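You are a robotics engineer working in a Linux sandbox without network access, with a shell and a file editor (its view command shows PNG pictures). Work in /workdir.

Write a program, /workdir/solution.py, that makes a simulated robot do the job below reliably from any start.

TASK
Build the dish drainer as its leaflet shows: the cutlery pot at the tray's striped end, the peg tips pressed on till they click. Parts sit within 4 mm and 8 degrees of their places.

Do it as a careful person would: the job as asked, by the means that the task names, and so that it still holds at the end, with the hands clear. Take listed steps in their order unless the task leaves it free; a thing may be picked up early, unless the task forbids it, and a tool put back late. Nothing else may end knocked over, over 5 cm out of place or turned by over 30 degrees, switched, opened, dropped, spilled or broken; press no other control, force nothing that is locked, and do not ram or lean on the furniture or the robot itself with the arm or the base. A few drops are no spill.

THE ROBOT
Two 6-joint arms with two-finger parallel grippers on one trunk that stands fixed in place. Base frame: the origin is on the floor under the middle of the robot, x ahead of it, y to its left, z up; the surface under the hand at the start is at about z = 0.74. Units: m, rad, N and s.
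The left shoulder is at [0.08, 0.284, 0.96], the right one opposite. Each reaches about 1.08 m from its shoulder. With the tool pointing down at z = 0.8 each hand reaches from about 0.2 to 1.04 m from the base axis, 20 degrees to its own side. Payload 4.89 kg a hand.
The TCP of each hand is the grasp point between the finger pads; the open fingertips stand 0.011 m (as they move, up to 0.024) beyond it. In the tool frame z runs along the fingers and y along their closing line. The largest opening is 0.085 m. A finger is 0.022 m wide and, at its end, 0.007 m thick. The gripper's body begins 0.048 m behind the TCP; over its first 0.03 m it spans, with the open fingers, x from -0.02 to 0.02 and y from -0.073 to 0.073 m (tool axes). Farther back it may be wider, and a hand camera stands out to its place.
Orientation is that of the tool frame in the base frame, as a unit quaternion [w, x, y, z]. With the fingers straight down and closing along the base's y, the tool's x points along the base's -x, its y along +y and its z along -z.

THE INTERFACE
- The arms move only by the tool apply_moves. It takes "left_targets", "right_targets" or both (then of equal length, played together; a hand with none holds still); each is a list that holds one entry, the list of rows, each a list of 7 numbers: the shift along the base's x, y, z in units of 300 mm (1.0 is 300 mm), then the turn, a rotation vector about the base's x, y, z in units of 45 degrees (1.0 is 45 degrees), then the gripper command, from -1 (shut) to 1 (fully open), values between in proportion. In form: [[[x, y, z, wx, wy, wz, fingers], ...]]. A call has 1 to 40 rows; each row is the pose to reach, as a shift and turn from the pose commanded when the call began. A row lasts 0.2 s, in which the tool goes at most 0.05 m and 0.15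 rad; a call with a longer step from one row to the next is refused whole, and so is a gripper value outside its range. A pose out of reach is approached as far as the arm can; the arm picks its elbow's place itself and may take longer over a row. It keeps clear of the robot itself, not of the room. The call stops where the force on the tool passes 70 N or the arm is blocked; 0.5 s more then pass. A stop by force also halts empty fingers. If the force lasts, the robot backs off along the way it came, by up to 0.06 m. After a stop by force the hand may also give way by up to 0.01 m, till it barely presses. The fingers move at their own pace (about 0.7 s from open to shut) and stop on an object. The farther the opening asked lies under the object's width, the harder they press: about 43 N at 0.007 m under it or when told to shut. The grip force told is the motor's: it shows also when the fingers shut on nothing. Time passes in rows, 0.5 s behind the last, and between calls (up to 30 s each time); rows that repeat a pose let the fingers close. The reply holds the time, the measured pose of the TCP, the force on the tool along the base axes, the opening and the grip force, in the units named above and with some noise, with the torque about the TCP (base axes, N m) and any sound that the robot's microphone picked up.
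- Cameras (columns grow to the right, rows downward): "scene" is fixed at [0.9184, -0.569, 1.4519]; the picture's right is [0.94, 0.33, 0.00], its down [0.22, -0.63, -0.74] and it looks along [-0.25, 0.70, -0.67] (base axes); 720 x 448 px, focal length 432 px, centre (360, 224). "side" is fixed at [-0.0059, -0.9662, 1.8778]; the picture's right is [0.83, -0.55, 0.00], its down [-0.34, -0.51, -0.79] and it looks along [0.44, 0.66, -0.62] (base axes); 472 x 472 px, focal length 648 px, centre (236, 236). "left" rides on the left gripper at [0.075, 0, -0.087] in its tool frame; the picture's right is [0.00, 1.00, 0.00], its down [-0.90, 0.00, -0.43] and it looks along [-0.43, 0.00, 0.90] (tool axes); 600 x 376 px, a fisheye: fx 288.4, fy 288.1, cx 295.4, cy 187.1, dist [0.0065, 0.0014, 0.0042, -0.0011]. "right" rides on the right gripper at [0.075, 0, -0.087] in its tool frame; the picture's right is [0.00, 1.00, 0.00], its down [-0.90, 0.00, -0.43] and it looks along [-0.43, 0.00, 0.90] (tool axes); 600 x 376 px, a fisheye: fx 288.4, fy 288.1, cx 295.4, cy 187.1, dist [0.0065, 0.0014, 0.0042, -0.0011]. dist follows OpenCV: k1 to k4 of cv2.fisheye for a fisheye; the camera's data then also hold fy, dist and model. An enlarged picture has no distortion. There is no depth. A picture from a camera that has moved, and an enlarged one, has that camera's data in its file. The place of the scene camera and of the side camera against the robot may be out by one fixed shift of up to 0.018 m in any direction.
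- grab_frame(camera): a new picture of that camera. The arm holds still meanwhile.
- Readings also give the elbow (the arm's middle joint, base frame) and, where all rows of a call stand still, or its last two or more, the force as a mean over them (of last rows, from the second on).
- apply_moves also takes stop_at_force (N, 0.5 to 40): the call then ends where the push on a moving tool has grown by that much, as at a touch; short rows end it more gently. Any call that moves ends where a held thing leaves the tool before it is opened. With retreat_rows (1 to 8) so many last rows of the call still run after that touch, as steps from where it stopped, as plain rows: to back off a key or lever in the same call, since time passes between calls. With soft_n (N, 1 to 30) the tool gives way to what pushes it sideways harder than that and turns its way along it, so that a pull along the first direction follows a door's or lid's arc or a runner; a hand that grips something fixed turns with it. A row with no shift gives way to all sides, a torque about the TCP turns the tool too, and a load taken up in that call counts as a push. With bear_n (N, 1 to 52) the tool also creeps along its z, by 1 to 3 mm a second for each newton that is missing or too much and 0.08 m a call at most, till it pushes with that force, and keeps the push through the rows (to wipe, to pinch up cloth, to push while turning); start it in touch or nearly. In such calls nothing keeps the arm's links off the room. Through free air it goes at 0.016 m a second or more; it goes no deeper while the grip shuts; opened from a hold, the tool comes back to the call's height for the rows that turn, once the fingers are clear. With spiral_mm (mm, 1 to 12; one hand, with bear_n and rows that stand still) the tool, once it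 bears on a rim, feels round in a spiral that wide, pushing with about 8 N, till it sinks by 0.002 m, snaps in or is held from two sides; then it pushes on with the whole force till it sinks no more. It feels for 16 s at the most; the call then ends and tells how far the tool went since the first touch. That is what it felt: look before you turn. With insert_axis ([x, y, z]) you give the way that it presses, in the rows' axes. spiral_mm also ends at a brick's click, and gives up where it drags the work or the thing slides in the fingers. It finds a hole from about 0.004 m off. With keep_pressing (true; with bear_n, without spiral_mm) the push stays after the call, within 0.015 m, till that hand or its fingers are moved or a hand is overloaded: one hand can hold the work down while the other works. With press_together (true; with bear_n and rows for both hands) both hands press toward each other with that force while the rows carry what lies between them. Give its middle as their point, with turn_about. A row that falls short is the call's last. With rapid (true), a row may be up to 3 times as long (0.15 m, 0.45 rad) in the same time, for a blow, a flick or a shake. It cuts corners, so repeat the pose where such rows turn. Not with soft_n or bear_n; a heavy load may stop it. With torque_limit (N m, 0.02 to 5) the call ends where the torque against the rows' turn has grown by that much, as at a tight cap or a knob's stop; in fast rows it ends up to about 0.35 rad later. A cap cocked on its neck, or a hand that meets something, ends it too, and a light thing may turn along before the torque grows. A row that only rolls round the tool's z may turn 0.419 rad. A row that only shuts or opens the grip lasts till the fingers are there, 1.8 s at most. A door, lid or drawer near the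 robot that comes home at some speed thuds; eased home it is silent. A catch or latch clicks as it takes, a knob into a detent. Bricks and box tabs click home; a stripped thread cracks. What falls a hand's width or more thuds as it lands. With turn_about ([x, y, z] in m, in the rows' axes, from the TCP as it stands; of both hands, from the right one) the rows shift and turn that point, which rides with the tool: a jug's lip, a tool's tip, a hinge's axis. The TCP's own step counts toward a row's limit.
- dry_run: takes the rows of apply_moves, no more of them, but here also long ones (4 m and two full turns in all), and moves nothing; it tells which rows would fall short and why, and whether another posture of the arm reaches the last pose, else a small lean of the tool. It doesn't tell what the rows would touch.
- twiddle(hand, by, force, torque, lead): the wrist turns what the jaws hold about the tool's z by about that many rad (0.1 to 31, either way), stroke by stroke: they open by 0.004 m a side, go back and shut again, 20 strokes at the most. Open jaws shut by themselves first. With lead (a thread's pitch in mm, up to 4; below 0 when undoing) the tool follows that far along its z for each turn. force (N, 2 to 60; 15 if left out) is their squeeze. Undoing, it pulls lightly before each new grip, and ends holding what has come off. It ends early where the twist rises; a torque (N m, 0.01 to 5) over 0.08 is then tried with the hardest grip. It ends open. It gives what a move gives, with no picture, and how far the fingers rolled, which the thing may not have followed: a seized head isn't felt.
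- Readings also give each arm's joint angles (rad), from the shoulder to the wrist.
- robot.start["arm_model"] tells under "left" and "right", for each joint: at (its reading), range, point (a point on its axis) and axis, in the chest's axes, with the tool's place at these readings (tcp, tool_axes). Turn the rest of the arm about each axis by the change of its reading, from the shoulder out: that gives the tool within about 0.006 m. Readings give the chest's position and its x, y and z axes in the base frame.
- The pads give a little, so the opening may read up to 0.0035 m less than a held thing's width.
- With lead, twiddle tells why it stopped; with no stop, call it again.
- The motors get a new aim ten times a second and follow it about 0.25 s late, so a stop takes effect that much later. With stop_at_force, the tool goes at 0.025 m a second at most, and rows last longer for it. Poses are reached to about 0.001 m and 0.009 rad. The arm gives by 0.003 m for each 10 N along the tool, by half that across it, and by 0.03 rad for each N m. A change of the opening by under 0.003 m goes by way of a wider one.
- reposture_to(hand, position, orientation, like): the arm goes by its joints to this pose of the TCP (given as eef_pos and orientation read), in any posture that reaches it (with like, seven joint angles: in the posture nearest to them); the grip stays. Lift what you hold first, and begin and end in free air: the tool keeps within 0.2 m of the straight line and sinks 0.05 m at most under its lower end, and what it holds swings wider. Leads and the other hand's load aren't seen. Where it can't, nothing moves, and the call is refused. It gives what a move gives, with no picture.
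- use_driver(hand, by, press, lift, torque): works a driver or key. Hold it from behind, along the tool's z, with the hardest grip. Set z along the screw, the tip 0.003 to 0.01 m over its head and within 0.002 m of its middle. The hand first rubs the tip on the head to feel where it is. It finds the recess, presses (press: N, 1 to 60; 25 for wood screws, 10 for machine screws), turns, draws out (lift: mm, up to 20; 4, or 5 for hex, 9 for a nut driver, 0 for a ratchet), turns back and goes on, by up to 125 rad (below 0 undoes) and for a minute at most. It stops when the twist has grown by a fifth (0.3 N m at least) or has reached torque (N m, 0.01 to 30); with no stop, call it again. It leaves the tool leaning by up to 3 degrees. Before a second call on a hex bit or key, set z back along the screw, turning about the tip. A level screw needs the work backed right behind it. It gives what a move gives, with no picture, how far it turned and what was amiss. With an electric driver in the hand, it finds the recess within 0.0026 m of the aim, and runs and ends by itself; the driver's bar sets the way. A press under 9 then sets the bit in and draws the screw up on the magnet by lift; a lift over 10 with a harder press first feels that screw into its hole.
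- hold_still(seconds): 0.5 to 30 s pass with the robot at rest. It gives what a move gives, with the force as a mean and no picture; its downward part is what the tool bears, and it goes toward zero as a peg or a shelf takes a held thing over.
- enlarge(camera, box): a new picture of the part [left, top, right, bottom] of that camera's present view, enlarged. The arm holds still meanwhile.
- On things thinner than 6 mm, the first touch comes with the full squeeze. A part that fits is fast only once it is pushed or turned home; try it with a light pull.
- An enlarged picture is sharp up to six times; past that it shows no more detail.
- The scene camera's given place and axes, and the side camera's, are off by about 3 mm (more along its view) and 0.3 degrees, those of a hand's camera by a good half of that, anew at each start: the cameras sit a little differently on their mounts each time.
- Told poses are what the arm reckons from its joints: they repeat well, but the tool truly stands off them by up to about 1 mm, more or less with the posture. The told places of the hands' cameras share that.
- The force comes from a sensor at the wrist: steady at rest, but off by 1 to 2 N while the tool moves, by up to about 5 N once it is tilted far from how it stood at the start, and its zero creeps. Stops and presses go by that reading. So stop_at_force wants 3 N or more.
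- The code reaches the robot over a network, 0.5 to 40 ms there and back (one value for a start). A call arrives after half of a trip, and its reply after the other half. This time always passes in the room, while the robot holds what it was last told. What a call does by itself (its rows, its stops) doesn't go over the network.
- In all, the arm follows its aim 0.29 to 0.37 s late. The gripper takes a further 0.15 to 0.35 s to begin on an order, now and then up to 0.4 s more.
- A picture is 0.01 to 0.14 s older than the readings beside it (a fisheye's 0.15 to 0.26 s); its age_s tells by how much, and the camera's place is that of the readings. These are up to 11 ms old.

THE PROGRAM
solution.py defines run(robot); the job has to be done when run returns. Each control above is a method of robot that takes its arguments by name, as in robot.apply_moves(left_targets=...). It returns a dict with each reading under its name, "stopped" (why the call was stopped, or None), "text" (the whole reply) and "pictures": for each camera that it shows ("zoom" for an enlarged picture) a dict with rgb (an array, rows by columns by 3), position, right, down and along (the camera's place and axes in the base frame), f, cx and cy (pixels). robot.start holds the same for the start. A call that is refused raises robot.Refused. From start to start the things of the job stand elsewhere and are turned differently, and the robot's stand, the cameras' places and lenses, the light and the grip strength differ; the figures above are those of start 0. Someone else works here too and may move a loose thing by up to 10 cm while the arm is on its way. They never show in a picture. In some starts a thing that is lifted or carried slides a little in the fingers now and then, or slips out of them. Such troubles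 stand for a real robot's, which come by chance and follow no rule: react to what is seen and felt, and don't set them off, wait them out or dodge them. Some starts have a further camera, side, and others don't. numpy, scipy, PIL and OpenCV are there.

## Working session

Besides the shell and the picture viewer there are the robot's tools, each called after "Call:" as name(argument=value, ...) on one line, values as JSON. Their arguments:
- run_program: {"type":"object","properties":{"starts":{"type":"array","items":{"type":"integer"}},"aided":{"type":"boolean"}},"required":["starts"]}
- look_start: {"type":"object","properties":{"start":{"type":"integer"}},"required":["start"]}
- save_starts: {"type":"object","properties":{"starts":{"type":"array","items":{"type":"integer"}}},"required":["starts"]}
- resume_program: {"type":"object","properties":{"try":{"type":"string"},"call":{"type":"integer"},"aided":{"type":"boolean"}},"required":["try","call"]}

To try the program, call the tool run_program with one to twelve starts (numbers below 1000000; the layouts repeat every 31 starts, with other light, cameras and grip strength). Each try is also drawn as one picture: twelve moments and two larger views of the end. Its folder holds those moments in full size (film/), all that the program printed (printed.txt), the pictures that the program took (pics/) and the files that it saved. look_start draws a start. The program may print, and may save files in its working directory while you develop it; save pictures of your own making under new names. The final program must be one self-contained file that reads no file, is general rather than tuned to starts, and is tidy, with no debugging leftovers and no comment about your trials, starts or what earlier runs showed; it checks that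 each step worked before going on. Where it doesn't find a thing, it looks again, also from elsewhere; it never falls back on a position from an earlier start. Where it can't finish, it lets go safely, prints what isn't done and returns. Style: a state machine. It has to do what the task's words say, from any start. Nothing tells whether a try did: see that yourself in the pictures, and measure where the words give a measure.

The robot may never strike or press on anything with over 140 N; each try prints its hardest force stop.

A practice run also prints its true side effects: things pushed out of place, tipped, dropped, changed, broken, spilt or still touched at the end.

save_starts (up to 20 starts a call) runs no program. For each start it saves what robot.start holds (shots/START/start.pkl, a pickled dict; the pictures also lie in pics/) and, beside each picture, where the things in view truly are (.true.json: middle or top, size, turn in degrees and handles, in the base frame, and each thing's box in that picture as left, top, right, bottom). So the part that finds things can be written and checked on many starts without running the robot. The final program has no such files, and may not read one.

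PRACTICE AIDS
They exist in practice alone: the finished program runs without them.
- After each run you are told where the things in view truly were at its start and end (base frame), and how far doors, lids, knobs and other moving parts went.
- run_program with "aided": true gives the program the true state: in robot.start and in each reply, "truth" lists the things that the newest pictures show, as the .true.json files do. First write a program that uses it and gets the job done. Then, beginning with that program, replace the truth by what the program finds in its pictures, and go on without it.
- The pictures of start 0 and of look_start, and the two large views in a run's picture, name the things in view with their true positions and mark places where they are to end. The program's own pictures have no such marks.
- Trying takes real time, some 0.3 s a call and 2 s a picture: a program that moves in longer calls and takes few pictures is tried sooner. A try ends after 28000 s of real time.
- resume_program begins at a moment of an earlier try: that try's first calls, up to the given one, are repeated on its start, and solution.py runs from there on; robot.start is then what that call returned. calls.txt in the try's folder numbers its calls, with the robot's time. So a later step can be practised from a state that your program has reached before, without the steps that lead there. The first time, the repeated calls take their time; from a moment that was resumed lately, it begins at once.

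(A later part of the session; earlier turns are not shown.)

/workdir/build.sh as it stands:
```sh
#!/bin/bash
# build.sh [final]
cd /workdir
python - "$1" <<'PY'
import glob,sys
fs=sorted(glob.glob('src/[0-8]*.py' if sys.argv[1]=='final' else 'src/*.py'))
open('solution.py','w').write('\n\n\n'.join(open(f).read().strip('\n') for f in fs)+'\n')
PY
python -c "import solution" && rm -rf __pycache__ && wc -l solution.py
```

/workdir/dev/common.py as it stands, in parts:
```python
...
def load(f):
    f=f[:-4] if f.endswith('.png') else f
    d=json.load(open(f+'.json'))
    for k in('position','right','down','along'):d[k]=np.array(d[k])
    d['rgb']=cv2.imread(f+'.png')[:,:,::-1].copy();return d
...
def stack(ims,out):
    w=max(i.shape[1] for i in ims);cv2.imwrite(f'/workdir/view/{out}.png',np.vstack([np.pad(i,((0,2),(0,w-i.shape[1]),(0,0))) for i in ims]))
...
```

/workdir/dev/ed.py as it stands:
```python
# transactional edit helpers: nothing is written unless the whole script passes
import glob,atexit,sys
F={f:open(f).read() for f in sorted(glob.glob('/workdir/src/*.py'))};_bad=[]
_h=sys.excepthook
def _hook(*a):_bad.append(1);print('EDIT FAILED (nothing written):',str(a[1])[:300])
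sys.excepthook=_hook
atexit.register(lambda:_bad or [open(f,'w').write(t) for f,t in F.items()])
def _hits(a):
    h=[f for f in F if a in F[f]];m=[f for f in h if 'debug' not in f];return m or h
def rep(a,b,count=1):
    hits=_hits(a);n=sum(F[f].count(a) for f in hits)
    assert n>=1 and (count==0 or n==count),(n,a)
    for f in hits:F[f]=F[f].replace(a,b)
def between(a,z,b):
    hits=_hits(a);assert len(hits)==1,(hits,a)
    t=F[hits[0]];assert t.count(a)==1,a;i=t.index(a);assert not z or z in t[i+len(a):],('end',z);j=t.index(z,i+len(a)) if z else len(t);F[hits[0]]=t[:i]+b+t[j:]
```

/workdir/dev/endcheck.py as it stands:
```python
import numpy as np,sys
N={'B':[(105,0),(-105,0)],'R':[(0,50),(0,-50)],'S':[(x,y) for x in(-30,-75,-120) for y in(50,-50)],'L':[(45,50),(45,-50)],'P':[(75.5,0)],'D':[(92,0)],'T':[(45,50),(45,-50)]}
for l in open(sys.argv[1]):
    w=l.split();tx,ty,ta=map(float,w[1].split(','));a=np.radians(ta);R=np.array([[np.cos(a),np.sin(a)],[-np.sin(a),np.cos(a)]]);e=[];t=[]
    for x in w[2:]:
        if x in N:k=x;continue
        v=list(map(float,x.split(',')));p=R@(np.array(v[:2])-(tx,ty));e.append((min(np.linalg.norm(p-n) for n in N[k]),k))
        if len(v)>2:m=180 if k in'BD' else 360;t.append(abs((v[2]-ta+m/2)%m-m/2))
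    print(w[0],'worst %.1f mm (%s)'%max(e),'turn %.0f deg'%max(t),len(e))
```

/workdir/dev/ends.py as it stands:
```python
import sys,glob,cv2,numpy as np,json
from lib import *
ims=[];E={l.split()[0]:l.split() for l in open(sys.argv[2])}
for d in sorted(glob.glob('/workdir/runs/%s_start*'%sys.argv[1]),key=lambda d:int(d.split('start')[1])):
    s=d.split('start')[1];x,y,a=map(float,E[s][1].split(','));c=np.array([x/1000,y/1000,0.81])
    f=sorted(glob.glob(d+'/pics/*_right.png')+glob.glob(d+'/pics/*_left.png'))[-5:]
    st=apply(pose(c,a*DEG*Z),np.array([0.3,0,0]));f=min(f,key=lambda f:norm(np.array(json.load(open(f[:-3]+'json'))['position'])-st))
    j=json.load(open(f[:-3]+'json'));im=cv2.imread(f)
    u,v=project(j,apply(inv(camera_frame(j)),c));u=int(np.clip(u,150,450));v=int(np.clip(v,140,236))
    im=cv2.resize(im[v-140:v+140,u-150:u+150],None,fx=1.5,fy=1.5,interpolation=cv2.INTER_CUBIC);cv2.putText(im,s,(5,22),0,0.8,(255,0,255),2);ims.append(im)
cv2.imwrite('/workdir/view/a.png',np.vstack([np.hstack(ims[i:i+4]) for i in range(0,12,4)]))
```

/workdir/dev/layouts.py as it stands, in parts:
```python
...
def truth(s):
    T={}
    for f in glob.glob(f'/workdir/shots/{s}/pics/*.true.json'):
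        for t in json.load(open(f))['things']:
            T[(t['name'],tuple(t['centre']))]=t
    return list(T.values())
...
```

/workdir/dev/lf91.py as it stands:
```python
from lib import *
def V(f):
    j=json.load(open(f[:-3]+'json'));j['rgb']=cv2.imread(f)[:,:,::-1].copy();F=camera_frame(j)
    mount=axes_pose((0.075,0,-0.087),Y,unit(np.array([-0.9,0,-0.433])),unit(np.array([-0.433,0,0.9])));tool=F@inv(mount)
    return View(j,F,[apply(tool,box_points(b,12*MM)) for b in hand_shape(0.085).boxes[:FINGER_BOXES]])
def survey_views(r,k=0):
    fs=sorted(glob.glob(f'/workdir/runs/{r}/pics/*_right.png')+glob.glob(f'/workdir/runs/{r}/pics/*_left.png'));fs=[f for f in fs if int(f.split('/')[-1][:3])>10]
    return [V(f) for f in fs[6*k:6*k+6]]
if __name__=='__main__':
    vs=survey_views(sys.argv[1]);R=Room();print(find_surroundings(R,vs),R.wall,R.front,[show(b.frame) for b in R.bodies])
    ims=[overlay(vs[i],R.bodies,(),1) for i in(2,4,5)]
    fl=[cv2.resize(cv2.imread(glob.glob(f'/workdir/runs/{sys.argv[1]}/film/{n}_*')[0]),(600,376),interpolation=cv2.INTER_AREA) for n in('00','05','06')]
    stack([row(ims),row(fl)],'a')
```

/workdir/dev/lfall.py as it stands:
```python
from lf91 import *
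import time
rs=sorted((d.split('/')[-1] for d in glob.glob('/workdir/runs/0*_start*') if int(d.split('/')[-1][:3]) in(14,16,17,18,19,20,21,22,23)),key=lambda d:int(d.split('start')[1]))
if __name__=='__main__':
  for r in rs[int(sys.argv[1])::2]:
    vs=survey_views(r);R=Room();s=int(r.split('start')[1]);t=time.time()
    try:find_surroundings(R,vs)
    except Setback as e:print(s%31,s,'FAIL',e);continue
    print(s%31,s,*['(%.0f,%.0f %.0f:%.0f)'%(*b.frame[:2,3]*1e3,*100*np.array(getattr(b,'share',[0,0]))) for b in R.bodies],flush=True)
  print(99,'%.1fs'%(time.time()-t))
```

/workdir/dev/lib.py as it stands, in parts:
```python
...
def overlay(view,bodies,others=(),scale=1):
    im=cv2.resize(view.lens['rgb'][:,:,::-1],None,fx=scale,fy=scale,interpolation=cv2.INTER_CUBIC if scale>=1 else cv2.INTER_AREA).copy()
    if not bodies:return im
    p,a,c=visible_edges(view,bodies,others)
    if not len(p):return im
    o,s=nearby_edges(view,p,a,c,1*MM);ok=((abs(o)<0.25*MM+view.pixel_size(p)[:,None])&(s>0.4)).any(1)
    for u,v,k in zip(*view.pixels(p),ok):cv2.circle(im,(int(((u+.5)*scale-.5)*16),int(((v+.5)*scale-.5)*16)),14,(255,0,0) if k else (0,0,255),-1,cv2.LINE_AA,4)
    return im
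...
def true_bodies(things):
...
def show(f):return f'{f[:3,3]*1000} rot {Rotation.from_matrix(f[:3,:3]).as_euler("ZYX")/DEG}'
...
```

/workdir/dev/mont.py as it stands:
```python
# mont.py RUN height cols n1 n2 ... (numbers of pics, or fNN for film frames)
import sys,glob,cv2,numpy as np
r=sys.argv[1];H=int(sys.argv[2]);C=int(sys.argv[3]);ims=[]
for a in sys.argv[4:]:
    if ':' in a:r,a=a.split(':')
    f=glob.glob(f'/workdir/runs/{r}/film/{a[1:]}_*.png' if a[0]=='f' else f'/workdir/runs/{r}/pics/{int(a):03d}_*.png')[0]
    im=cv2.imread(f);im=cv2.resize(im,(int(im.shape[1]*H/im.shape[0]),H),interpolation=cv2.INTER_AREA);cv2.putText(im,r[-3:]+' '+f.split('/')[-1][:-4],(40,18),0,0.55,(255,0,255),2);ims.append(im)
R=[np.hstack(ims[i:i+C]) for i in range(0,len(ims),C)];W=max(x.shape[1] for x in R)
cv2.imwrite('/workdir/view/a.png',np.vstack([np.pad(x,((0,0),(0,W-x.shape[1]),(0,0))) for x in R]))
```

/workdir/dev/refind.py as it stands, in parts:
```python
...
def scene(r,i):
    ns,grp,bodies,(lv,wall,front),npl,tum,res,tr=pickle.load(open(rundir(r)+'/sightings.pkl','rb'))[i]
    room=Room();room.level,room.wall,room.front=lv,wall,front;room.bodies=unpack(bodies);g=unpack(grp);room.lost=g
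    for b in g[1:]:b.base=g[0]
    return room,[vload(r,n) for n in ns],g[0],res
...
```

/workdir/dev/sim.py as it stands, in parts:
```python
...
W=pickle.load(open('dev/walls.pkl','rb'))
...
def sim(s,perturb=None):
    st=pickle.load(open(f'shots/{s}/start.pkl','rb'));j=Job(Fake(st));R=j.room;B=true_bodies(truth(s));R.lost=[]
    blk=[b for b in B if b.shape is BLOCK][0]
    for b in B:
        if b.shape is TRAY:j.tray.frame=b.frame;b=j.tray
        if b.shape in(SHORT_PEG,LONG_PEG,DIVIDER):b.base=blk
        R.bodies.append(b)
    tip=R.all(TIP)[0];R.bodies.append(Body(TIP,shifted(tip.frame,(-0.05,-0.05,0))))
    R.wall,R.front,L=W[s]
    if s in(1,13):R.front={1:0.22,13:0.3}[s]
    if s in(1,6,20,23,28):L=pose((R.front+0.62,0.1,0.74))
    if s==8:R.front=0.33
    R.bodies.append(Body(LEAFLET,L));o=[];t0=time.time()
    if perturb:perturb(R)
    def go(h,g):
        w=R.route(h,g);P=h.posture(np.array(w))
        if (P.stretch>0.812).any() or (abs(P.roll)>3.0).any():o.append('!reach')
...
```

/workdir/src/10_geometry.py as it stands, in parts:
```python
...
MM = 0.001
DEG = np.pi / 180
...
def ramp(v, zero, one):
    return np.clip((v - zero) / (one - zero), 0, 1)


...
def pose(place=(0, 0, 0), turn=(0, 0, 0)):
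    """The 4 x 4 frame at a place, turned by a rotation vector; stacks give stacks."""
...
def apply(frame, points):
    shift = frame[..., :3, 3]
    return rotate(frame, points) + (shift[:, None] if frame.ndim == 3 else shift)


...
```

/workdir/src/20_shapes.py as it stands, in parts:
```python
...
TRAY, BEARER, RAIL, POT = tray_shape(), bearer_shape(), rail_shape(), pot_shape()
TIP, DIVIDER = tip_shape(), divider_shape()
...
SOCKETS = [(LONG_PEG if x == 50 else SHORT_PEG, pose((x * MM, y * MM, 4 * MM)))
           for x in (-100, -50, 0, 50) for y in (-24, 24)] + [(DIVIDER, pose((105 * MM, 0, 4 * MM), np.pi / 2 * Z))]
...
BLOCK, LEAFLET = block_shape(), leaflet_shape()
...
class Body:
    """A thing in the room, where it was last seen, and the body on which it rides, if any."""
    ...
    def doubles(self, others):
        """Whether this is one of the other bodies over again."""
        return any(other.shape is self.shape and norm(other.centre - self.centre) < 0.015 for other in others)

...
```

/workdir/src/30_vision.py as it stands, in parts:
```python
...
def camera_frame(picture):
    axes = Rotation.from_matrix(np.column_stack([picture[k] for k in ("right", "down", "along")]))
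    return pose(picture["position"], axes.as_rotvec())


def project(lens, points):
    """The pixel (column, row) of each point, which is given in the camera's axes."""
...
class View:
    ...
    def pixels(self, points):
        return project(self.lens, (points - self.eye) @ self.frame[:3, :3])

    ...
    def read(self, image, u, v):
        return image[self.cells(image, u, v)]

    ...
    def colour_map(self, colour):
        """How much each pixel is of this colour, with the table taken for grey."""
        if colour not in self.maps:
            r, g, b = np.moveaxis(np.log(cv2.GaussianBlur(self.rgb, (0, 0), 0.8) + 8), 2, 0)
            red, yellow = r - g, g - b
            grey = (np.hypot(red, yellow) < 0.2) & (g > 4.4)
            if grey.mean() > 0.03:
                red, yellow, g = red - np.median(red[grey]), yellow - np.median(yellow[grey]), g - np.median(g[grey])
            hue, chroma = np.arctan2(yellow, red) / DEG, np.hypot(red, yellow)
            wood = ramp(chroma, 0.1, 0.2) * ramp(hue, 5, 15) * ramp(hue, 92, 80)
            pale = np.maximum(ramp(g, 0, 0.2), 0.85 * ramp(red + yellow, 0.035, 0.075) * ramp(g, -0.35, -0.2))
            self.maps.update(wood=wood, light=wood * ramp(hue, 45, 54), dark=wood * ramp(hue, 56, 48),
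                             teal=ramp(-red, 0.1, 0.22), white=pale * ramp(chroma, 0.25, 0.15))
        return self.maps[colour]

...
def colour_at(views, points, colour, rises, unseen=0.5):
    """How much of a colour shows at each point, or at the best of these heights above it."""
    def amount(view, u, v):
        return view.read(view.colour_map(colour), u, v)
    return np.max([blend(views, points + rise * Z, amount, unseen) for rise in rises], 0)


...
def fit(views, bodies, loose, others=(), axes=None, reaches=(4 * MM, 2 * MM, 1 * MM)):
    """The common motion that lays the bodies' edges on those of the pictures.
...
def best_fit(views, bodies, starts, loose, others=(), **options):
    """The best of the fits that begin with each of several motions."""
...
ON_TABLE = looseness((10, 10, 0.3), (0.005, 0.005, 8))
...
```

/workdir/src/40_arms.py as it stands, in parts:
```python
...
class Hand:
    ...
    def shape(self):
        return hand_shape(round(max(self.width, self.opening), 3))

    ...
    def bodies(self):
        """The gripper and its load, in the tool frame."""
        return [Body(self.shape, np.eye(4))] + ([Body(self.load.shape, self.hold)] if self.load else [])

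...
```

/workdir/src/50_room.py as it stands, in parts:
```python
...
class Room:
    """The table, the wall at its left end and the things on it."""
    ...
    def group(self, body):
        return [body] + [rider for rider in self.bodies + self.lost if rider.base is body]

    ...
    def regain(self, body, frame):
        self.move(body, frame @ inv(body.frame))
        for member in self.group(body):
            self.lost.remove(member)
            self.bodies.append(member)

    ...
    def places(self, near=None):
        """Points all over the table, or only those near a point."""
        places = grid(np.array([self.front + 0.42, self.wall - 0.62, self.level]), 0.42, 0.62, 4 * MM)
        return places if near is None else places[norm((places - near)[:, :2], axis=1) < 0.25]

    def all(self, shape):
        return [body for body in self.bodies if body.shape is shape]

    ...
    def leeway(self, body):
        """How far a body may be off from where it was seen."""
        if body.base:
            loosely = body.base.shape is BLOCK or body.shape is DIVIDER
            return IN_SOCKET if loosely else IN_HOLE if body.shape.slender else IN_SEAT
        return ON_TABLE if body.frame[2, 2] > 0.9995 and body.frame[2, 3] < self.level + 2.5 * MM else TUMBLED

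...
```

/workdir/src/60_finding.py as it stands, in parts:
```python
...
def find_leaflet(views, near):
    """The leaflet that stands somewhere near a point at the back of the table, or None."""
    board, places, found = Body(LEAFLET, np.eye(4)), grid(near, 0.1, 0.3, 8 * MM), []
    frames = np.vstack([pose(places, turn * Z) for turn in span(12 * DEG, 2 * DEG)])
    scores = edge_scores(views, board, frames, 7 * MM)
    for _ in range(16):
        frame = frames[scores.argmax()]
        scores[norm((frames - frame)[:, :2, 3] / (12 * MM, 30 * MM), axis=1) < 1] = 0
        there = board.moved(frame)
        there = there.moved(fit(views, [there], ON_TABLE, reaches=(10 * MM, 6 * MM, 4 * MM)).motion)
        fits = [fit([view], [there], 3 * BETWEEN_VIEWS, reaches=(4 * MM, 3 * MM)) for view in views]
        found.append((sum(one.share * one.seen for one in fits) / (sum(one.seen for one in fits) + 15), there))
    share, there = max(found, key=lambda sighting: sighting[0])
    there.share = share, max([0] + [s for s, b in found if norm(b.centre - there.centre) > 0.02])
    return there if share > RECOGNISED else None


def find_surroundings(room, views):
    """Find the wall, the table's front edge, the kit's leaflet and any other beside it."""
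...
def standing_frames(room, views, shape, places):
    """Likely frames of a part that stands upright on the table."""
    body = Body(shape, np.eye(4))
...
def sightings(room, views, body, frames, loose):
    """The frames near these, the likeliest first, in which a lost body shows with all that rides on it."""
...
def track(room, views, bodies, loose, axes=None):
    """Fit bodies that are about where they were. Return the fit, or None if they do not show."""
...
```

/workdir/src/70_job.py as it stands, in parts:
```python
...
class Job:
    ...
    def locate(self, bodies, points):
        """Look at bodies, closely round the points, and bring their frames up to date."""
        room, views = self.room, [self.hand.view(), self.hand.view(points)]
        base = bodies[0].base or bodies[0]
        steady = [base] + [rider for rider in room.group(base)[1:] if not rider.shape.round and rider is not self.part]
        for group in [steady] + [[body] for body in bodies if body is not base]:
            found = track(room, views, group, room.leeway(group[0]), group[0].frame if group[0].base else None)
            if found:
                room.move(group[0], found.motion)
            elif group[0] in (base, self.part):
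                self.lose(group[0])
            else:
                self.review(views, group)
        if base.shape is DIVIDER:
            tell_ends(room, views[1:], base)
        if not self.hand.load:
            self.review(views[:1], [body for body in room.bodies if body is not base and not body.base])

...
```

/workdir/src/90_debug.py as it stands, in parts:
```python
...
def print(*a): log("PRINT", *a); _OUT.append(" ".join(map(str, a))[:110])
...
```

```bash
cd /workdir/dev && python - <<'E'
from ed import *
rep('''    there.share = share, max([0] + [s for s, b in found if norm(b.centre - there.centre) > 0.02])
''','')
E
cat > s96.py <<'E'
from lf91 import *
ims=[]
for k in range(3):
    vs=survey_views('020_start96',k);R=Room();find_surroundings(R,vs);tr,bl=Body(TRAY,np.eye(4)),Body(BLOCK,np.eye(4))
    R.lost=[tr,bl,*(Body(s,f,bl) for s,f in SOCKETS),*(Body(s,np.eye(4)) for s in(POT,RAIL,RAIL,BEARER,BEARER,TIP,TIP))]
    for b in [b for b in R.lost if not b.base]:
        fr=standing_frames(R,vs,b.shape,R.places());s=sightings(R,vs,b,fr,ON_TABLE)
        if s:R.regain(b,s[0])
        if b.shape is RAIL:print(k,len(fr),s and show(s[0]))
    for p in((848,259,1),(856,331,-2)):
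        b=Body(RAIL,pose((p[0]*MM,p[1]*MM,0.74),p[2]*DEG*Z));m=apply(b.frame,RAIL.coloured);print('  ',p,'share %.2f'%fit(vs,[b],ON_TABLE,reaches=(6*MM,3*MM,2*MM)).share,*['%s %.2f'%(c,colour_at(vs,m,c,[0]).mean()) for c in('light','dark','wood')],colour_at(vs,m,'light',[0])[::3])
    ims.append(overlay(vs[5],R.all(RAIL),(),0.7))
stack([row(ims)],'b')
E
OMP_NUM_THREADS=1 python s96.py; cd ../runs; for s in 89 90 97 98; do echo; echo $s; ls 020_start$s/pics/*.png | xargs -n1 basename | sed 's/.png//;s/_left/L/;s/_right/R/;s/_zoom/z/' | sed -n $([ $s = 97 ] && echo 72,112p || echo 19,72p) | tr '\n' ' '; done
```

```text
0 10 [853.19 330.19 742.  ] rot [-2.01  0.    0.  ]
0 10 []
   (848, 259, 1) share 0.87 light 0.55 dark 0.00 wood 0.55 [0.49 1.   0.32 0.88 0.36 0.61 0.43]
   (856, 331, -2) share 0.79 light 0.84 dark 0.00 wood 0.84 [1.   1.   0.58 1.   0.95 0.84 1.  ]
1 10 [853.44 329.32 741.54] rot [-2.13  0.   -0.  ]
1 10 []
   (848, 259, 1) share 0.82 light 0.44 dark 0.00 wood 0.44 [0.44 0.61 0.35 0.56 0.38 0.47 0.41]
   (856, 331, -2) share 0.84 light 0.60 dark 0.00 wood 0.60 [0.74 0.6  0.35 0.49 0.67 0.35 0.82]
2 10 [853.54 330.94 741.62] rot [-1.96  0.   -0.  ]
2 10 [845.69 260.41 741.86] rot [ 0.8  0.  -0. ]
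   (848, 259, 1) share 0.83 light 0.75 dark 0.00 wood 0.75 [0.92 0.8  0.79 0.67 0.88 0.89 0.88]
   (856, 331, -2) share 0.87 light 0.89 dark 0.00 wood 0.89 [1.   0.83 0.92 0.81 0.99 0.99 1.  ]

89
039L 040z 049L 050z 053L 054z 063z 064L 065z 075L 076z 080L 081z 089z 090L 091z 101L 102z 108R 109z 117L 120L 122L 124L 126L 129z 131z 133z 138R 139z 147z 148R 149z 158R 159z 165L 166z 172z 178L 179z 182L 183z 191z 192L 193z 202L 203z 208R 209z 216z 217R 218z 227R 228z 
90
038L 039z 048L 049z 052L 053z 062z 063L 064z 074L 075z 077L 078z 087z 088L 089z 098L 099z 106R 107z 115z 116R 117z 126R 127z 133L 134z 146L 148L 151L 153L 155L 158z 160z 162z 164L 165z 173z 174L 175z 184L 185z 190R 191z 198z 199R 200z 208R 209z 211R 212z 219z 220R 221z 
97
223R 224z 231R 232z 238R 240R 242R 244R 246R 249z 251z 253z 255R 256z 263z 264R 265z 273R 274z 277R 278z 285z 286R 287z 295R 296z 299R 300z 306z 307R 308z 317R 318z 320R 321z 328z 329R 330z 339R 340z 342R 
98
038L 039z 048L 049z 056L 059L 061L 063L 066L 068z 071z 073z 076L 077z 085z 086L 087z 097L 098z 102L 103z 111L 112z 116L 117z 125z 126L 127z 136L 137z 139L 140z 147z 148L 149z 158L 159z 161L 162z 169z 170L 171z 180L 181z 187R 188z 195z 196R 197z 206R 207z 209R 210z 217z 
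```

View /workdir/view/b.png

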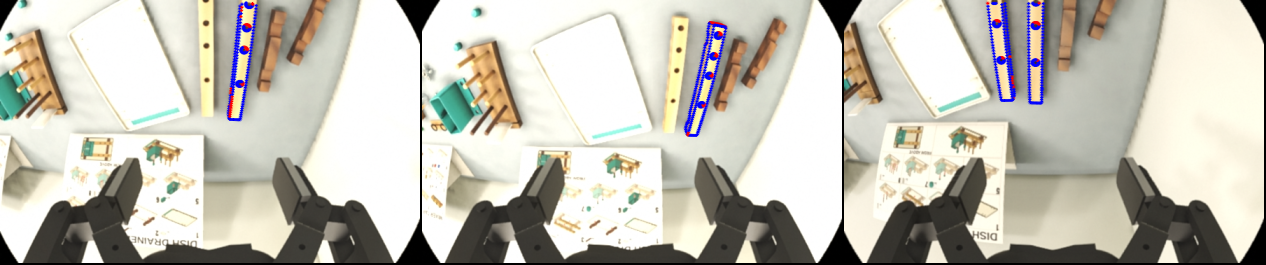

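```bash
cd /workdir/dev && python - <<'E'
from lf91 import *
for k in (0,1):
  for v in survey_views('020_start96',k)[4:]:
    b=Body(RAIL,pose((846*MM,260*MM,0.745),1*DEG*Z));m=apply(b.frame,RAIL.coloured[::3]);c=v.read(cv2.GaussianBlur(v.rgb,(0,0),0.8),*v.pixels(m))
    r,g,bl=np.moveaxis(np.log(cv2.GaussianBlur(v.rgb,(0,0),0.8)+8),2,0);red,ye=r-g,g-bl;gr=(np.hypot(red,ye)<0.2)&(g>4.4);red-=np.median(red[gr]);ye-=np.median(ye[gr])
    print(np.median(c,0).round(),v.read(np.arctan2(ye,red)/DEG,*v.pixels(m)).round(),v.read(np.hypot(ye,red),*v.pixels(m)))
E
python mont.py 020_start89 225 5 080 108 020_start90:133 146 148 020_start97:223 231 264 020_start98:038 048
```

```text
[254. 234. 170.] [74. 73. 81. 73. 80. 74. 78.] [0.32 0.27 0.22 0.28 0.28 0.31 0.28]
[254. 251. 182.] [88. 49. 90. 82. 90. 86. 89.] [0.26 0.36 0.19 0.3  0.23 0.27 0.25]
[255. 238. 161.] [79. 75. 88. 76. 87. 79. 82.] [0.35 0.32 0.21 0.34 0.28 0.35 0.3 ]
[255. 254. 174.] [90. 84. 90. 87. 90. 89. 90.] [0.33 0.35 0.19 0.33 0.23 0.33 0.26]
```

View /workdir/view/a.png

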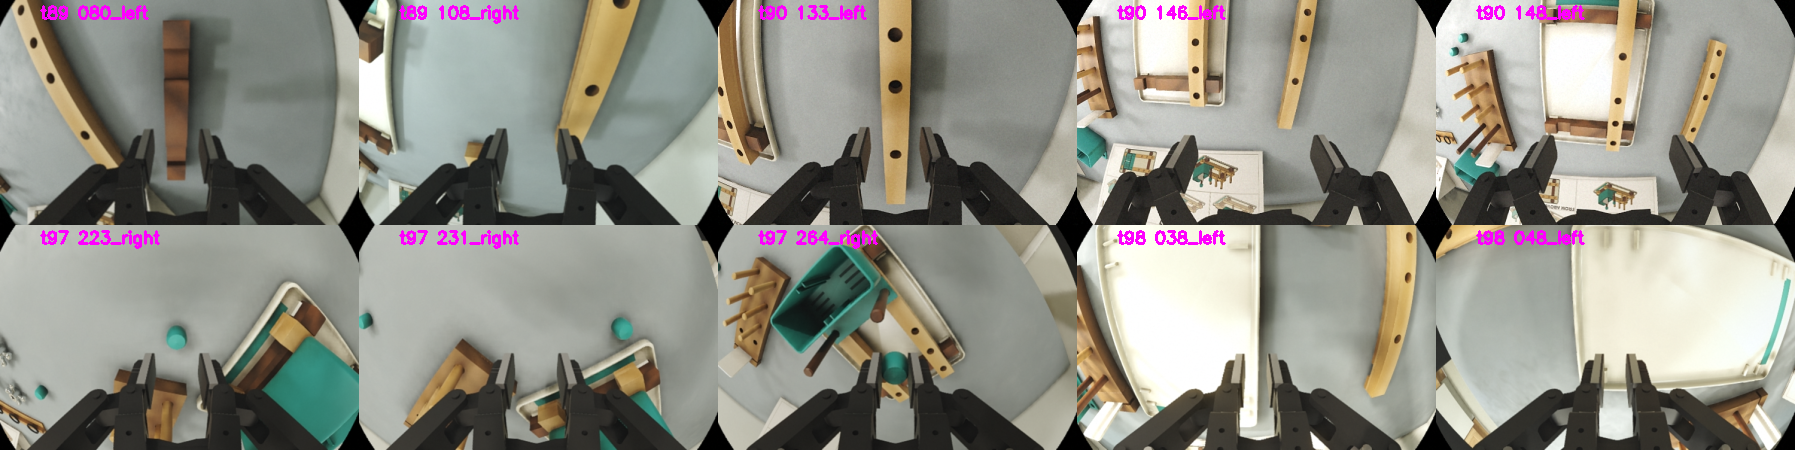

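```bash
cd /workdir/dev && python - <<'E'
from ed import *
rep('''        """How much each pixel is of this colour, with the table taken for grey."""''','''        """How much each pixel is of this colour, with the table taken for grey. Glare turns wood yellow."""''')
rep('''            wood = ramp(chroma, 0.1, 0.2) * ramp(hue, 5, 15) * ramp(hue, 92, 80)
''','''            glare = ramp(self.rgb[..., 0], 235, 250)
            wood = ramp(chroma, 0.1, 0.2) * ramp(hue, 5, 15) * ramp(hue - 15 * glare, 92, 80)
''')
rep('''            found = track(room, views, group, room.leeway(group[0]), group[0].frame if group[0].base else None)
            if found:''','''            found = track(room, views, group, room.leeway(group[0]), group[0].frame if group[0].base else None)
            if not found and len(group) > 1:
                found = track(room, views[:1], group, room.leeway(base))
            if found:''')
E
cat > stand.py <<'E'
# did the leaflet stand move between the first and the last film frames?
from lf91 import *
out=[]
for d in sorted((d for p in sys.argv[1:] for d in glob.glob(f'/workdir/runs/{p}_start*')),key=lambda d:int(d.split('start')[1])):
    r=d.split('/')[-1];R=Room();find_surroundings(R,survey_views(r));j=json.load(open(sorted(glob.glob(d+'/pics/*scene.json'))[0]))
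    fs=sorted(glob.glob(d+'/film/*.png'));G=[cv2.GaussianBlur(cv2.imread(f,0).astype(np.float32),(0,0),0.8) for f in fs];k=G[0].shape[1]/(2*j['cx'])
    P=np.array([(145*t,y,266*t) for t in np.linspace(.05,.95,60) for y in np.linspace(-200,200,80)])*MM;u,v=project(j,apply(inv(camera_frame(j))@R.bodies[0].frame,P))
    S=[cv2.remap(g-cv2.GaussianBlur(g,(0,0),3),np.float32(u*k)[None],np.float32(v*k)[None],1)[0] for g in G]
    out.append('%s:%.2f'%(r.split('start')[1],max(np.corrcoef(a,b)[0,1] for a in S[:2] for b in S[-2:])))
    pickle.dump((R.wall,R.front,[b.frame for b in R.bodies]),open('/workdir/dev/room_%d.pkl'%(int(r.split('start')[1])%31),'wb'))
print(*out)
E
(OMP_NUM_THREADS=1 python stand.py 014 016 017 > /tmp/a.txt 2>&1 & OMP_NUM_THREADS=1 python stand.py 018 019 020 > /tmp/b.txt 2>&1; wait); tail -3 /tmp/a.txt /tmp/b.txt
python - <<'E'
s=open('/workdir/dev/sim.py').read()
i=s.index("    R.wall,R.front,L=W[s]");j=s.index("o=[];t0")
s=s[:i]+"    R.wall,R.front,L=pickle.load(open('dev/room_%d.pkl'%s,'rb'));R.bodies+=[Body(LEAFLET,f) for f in L];"+s[j:]
open('/workdir/dev/sim.py','w').write(s)
E
cd /workdir; (OMP_NUM_THREADS=1 python dev/sim.py "range(0,31,2)" > /tmp/s0n.txt 2>&1 & OMP_NUM_THREADS=1 python dev/sim.py "range(1,31,2)" > /tmp/s1n.txt 2>&1; wait); cat /tmp/s0n.txt /tmp/s1n.txt | cut -d' ' -f2 | sort | uniq -c; diff <(cat /tmp/s0.txt /tmp/s1.txt | sed 's/tray\[[^]]*\]//g;s/ [0-9]*s$//') <(cat /tmp/s0n.txt /tmp/s1n.txt | sed 's/tray\[[^]]*\]//g;s/ [0-9]*s$//') | grep '^[<>]' | cut -c1-160
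```

```text
     31 16
< 2 16   bear:l30°c7
> 2 16   bear:l20°c5
< 20 16  bear:l30°c7 bear:l10°c2
> 20 16  bear:l30°c7 bear:l10°c3
< 24 16  bear:l30°c7
> 24 16  bear:l20°c5
< 30 16  bear:l20°c5 
> 30 16  bear:l30°c7 
< 7 16  bear:l30°c5 RELAY rail:l25°c9 divi:r10°c5
> 7 16  bear:l20°c5 RELAY rail:l25°c9 divi:r10°c5
< 11 16  bear:l38°c8
< 13 16  bear:l10°c2 bear:l10°c3
> 11 16  bear:l30°c7
> 13 16  bear:l20°c3 bear:l10°c3
< 25 16  bear:l45°c8 long:r10°c2 long:r10°c2 pot:r10°c2 divi:r20°c6
> 25 16  RELAY bear:l25°c8 long:r10°c2 long:r10°c2 pot:r10°c2 divi:r20°c6tail: option used in invalid context -- 3
```

```bash
cd /workdir/dev && cat > surv2.py <<'E'
# replay the first survey of every run from its saved pictures; compare with the layout's truth
from lfall import *
bad=0;n=0
for r in rs[int(sys.argv[1])::2]:
    vs=survey_views(r);R=Room();R.wall,R.front,L=pickle.load(open('room_%d.pkl'%(int(r.split('start')[1])%31),'rb'));R.bodies=[Body(LEAFLET,f) for f in L];tr,bl=Body(TRAY,np.eye(4)),Body(BLOCK,np.eye(4))
    R.lost=[tr,bl,*(Body(s,f,bl) for s,f in SOCKETS),*(Body(s,np.eye(4)) for s in(POT,RAIL,RAIL,BEARER,BEARER,TIP,TIP))]
    for b in [b for b in R.lost if not b.base]:
        for f in sightings(R,vs,b,standing_frames(R,vs,b.shape,R.places()),ON_TABLE)[:1]:R.regain(b,f)
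    miss=[t.shape.name for t in true_bodies(truth(int(r.split('start')[1])%31)) if not t.doubles(R.bodies)];n+=1
    if miss or R.lost:print(r,miss,[b.shape.name for b in R.lost],flush=True);bad+=1
print(n,'surveys',bad,'bad')
E
(OMP_NUM_THREADS=1 timeout 570 python surv2.py 0 > /tmp/a2.txt 2>&1 & OMP_NUM_THREADS=1 timeout 570 python surv2.py 1 > /tmp/b2.txt 2>&1; wait); tail /tmp/a2.txt /tmp/b2.txt
```

```text
==> /tmp/a2.txt <==

==> /tmp/b2.txt <==
019_start78 ['tip'] ['tip']
```

```bash
cat /tmp/a.txt /tmp/b.txt | cut -c1-600; cd /workdir/dev; cat > s78.py <<'E'
from lf91 import *
vs=survey_views('019_start78');R=Room();find_surroundings(R,vs);tr,bl=Body(TRAY,np.eye(4)),Body(BLOCK,np.eye(4))
R.lost=[tr,bl,*(Body(s,f,bl) for s,f in SOCKETS),*(Body(s,np.eye(4)) for s in(POT,TIP,TIP))]
for b in [b for b in R.lost if not b.base]:
    fr=standing_frames(R,vs,b.shape,R.places());s=sightings(R,vs,b,fr,ON_TABLE)
    if s:R.regain(b,s[0])
    if b.shape is TIP:print([(show(f)[:22],'%.2f'%best_fit(vs,[Body(TIP,f)],[np.eye(4)],ON_TABLE,[],reaches=(6*MM,3*MM,2*MM)).share) for f in fr[:3]],s and show(s[0]))
for v in vs:
    f=fit([v],[Body(TIP,pose((.509,-.052,.74)))],ON_TABLE,reaches=(6*MM,3*MM,2*MM));print('%.2f'%f.share,f.seen,f.motion[:2,3]*0+(apply(f.motion,np.array([.509,-.052,.74]))[:2]*1000))
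E
OMP_NUM_THREADS=1 python s78.py
```

```text
29:1.00 30:1.00 31:1.00 32:1.00 33:1.00 34:1.00 35:0.88 36:1.00 37:1.00 38:1.00 39:1.00 40:1.00 41:1.00 42:1.00 43:1.00 44:1.00 45:1.00 46:0.87 47:1.00 48:1.00 49:0.97 50:1.00 51:1.00 52:1.00 53:1.00 54:1.00 55:1.00 56:1.00 57:1.00 58:1.00 59:1.00 60:1.00 61:1.00 62:0.93 63:-0.00 64:1.00
65:1.00 66:1.00 67:1.00 68:1.00 69:1.00 70:1.00 71:-0.01 72:1.00 73:1.00 74:1.00 75:1.00 76:1.00 77:1.00 78:1.00 79:1.00 80:1.00 81:1.00 82:1.00 83:1.00 84:1.00 85:0.81 86:1.00 87:1.00 88:1.00 89:1.00 90:1.00 91:0.02 92:1.00 93:1.00 94:1.00 95:1.00 96:1.00 97:1.00 98:0.99 99:1.00 100:1.00
[('[ 614. -162.  740.] ro', '0.52'), ('[510. -54. 740.] rot [', '0.58'), ('[ 694. -274.  740.] ro', '0.45')] []
[('[ 614. -162.  740.] ro', '0.52'), ('[510. -54. 740.] rot [', '0.58'), ('[ 694. -274.  740.] ro', '0.45')] []
0.95 96 [514.39 -49.44]
0.91 102 [512.21 -48.95]
0.00 0 [509. -52.]
0.98 95 [510.87 -55.82]
0.99 96 [509.97 -54.39]
0.00 0 [509. -52.]
```

```bash
cd /workdir/dev; python mont.py 017_start63 225 5 f00 f08 f09 f10 f11 018_start71:f00 f05 f06 f07 f11; sed -i 's/for r in rs\[int(sys.argv\[1\])::2\]/for r in rs[int(sys.argv[1])-16::2]/' surv2.py; (OMP_NUM_THREADS=1 timeout 570 python surv2.py 0 > /tmp/a2.txt 2>&1 & OMP_NUM_THREADS=1 timeout 570 python surv2.py 1 > /tmp/b2.txt 2>&1; wait); cat /tmp/a2.txt /tmp/b2.txt
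```

```text
8 surveys 0 bad
8 surveys 0 bad
```

View /workdir/view/a.png

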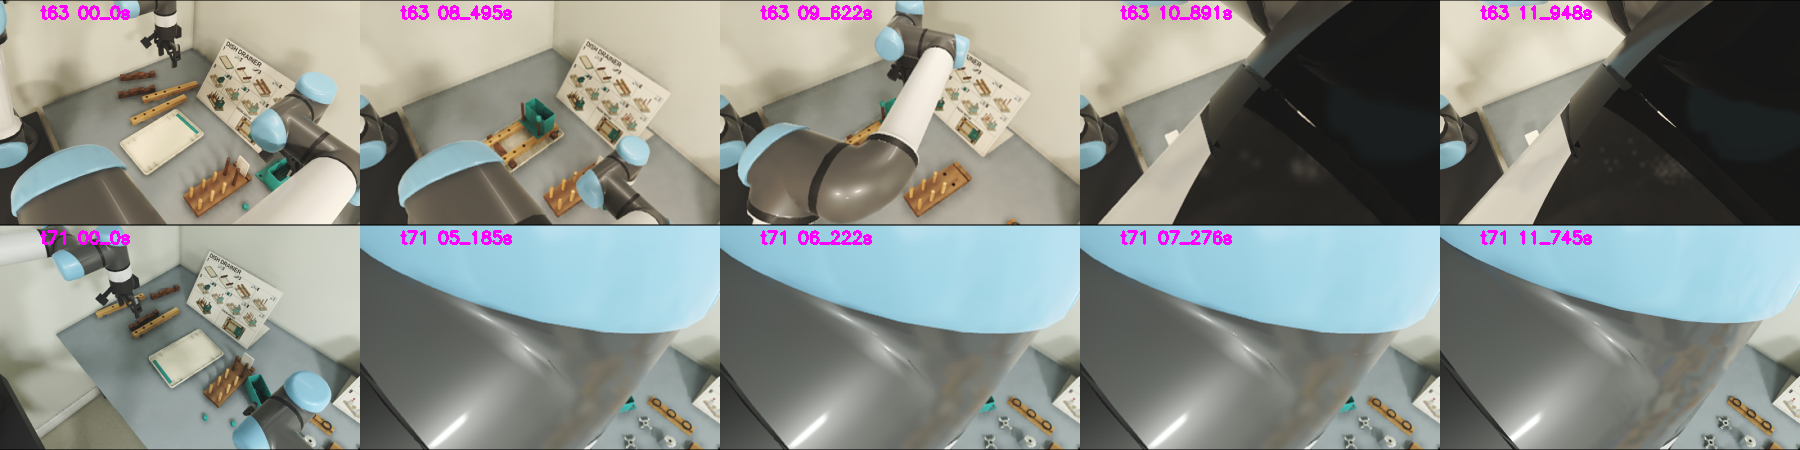

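```bash
cd /workdir; ./build.sh final; awk 'length>120' solution.py; grep -c "there.share" solution.py; cp -r src dev/bak/src_021; cp solution.py dev/bak/final_021.py; md5sum solution.py
```

```text
2049 solution.py
0
2a073bbda1115d2be3164224f507b036  solution.py
```

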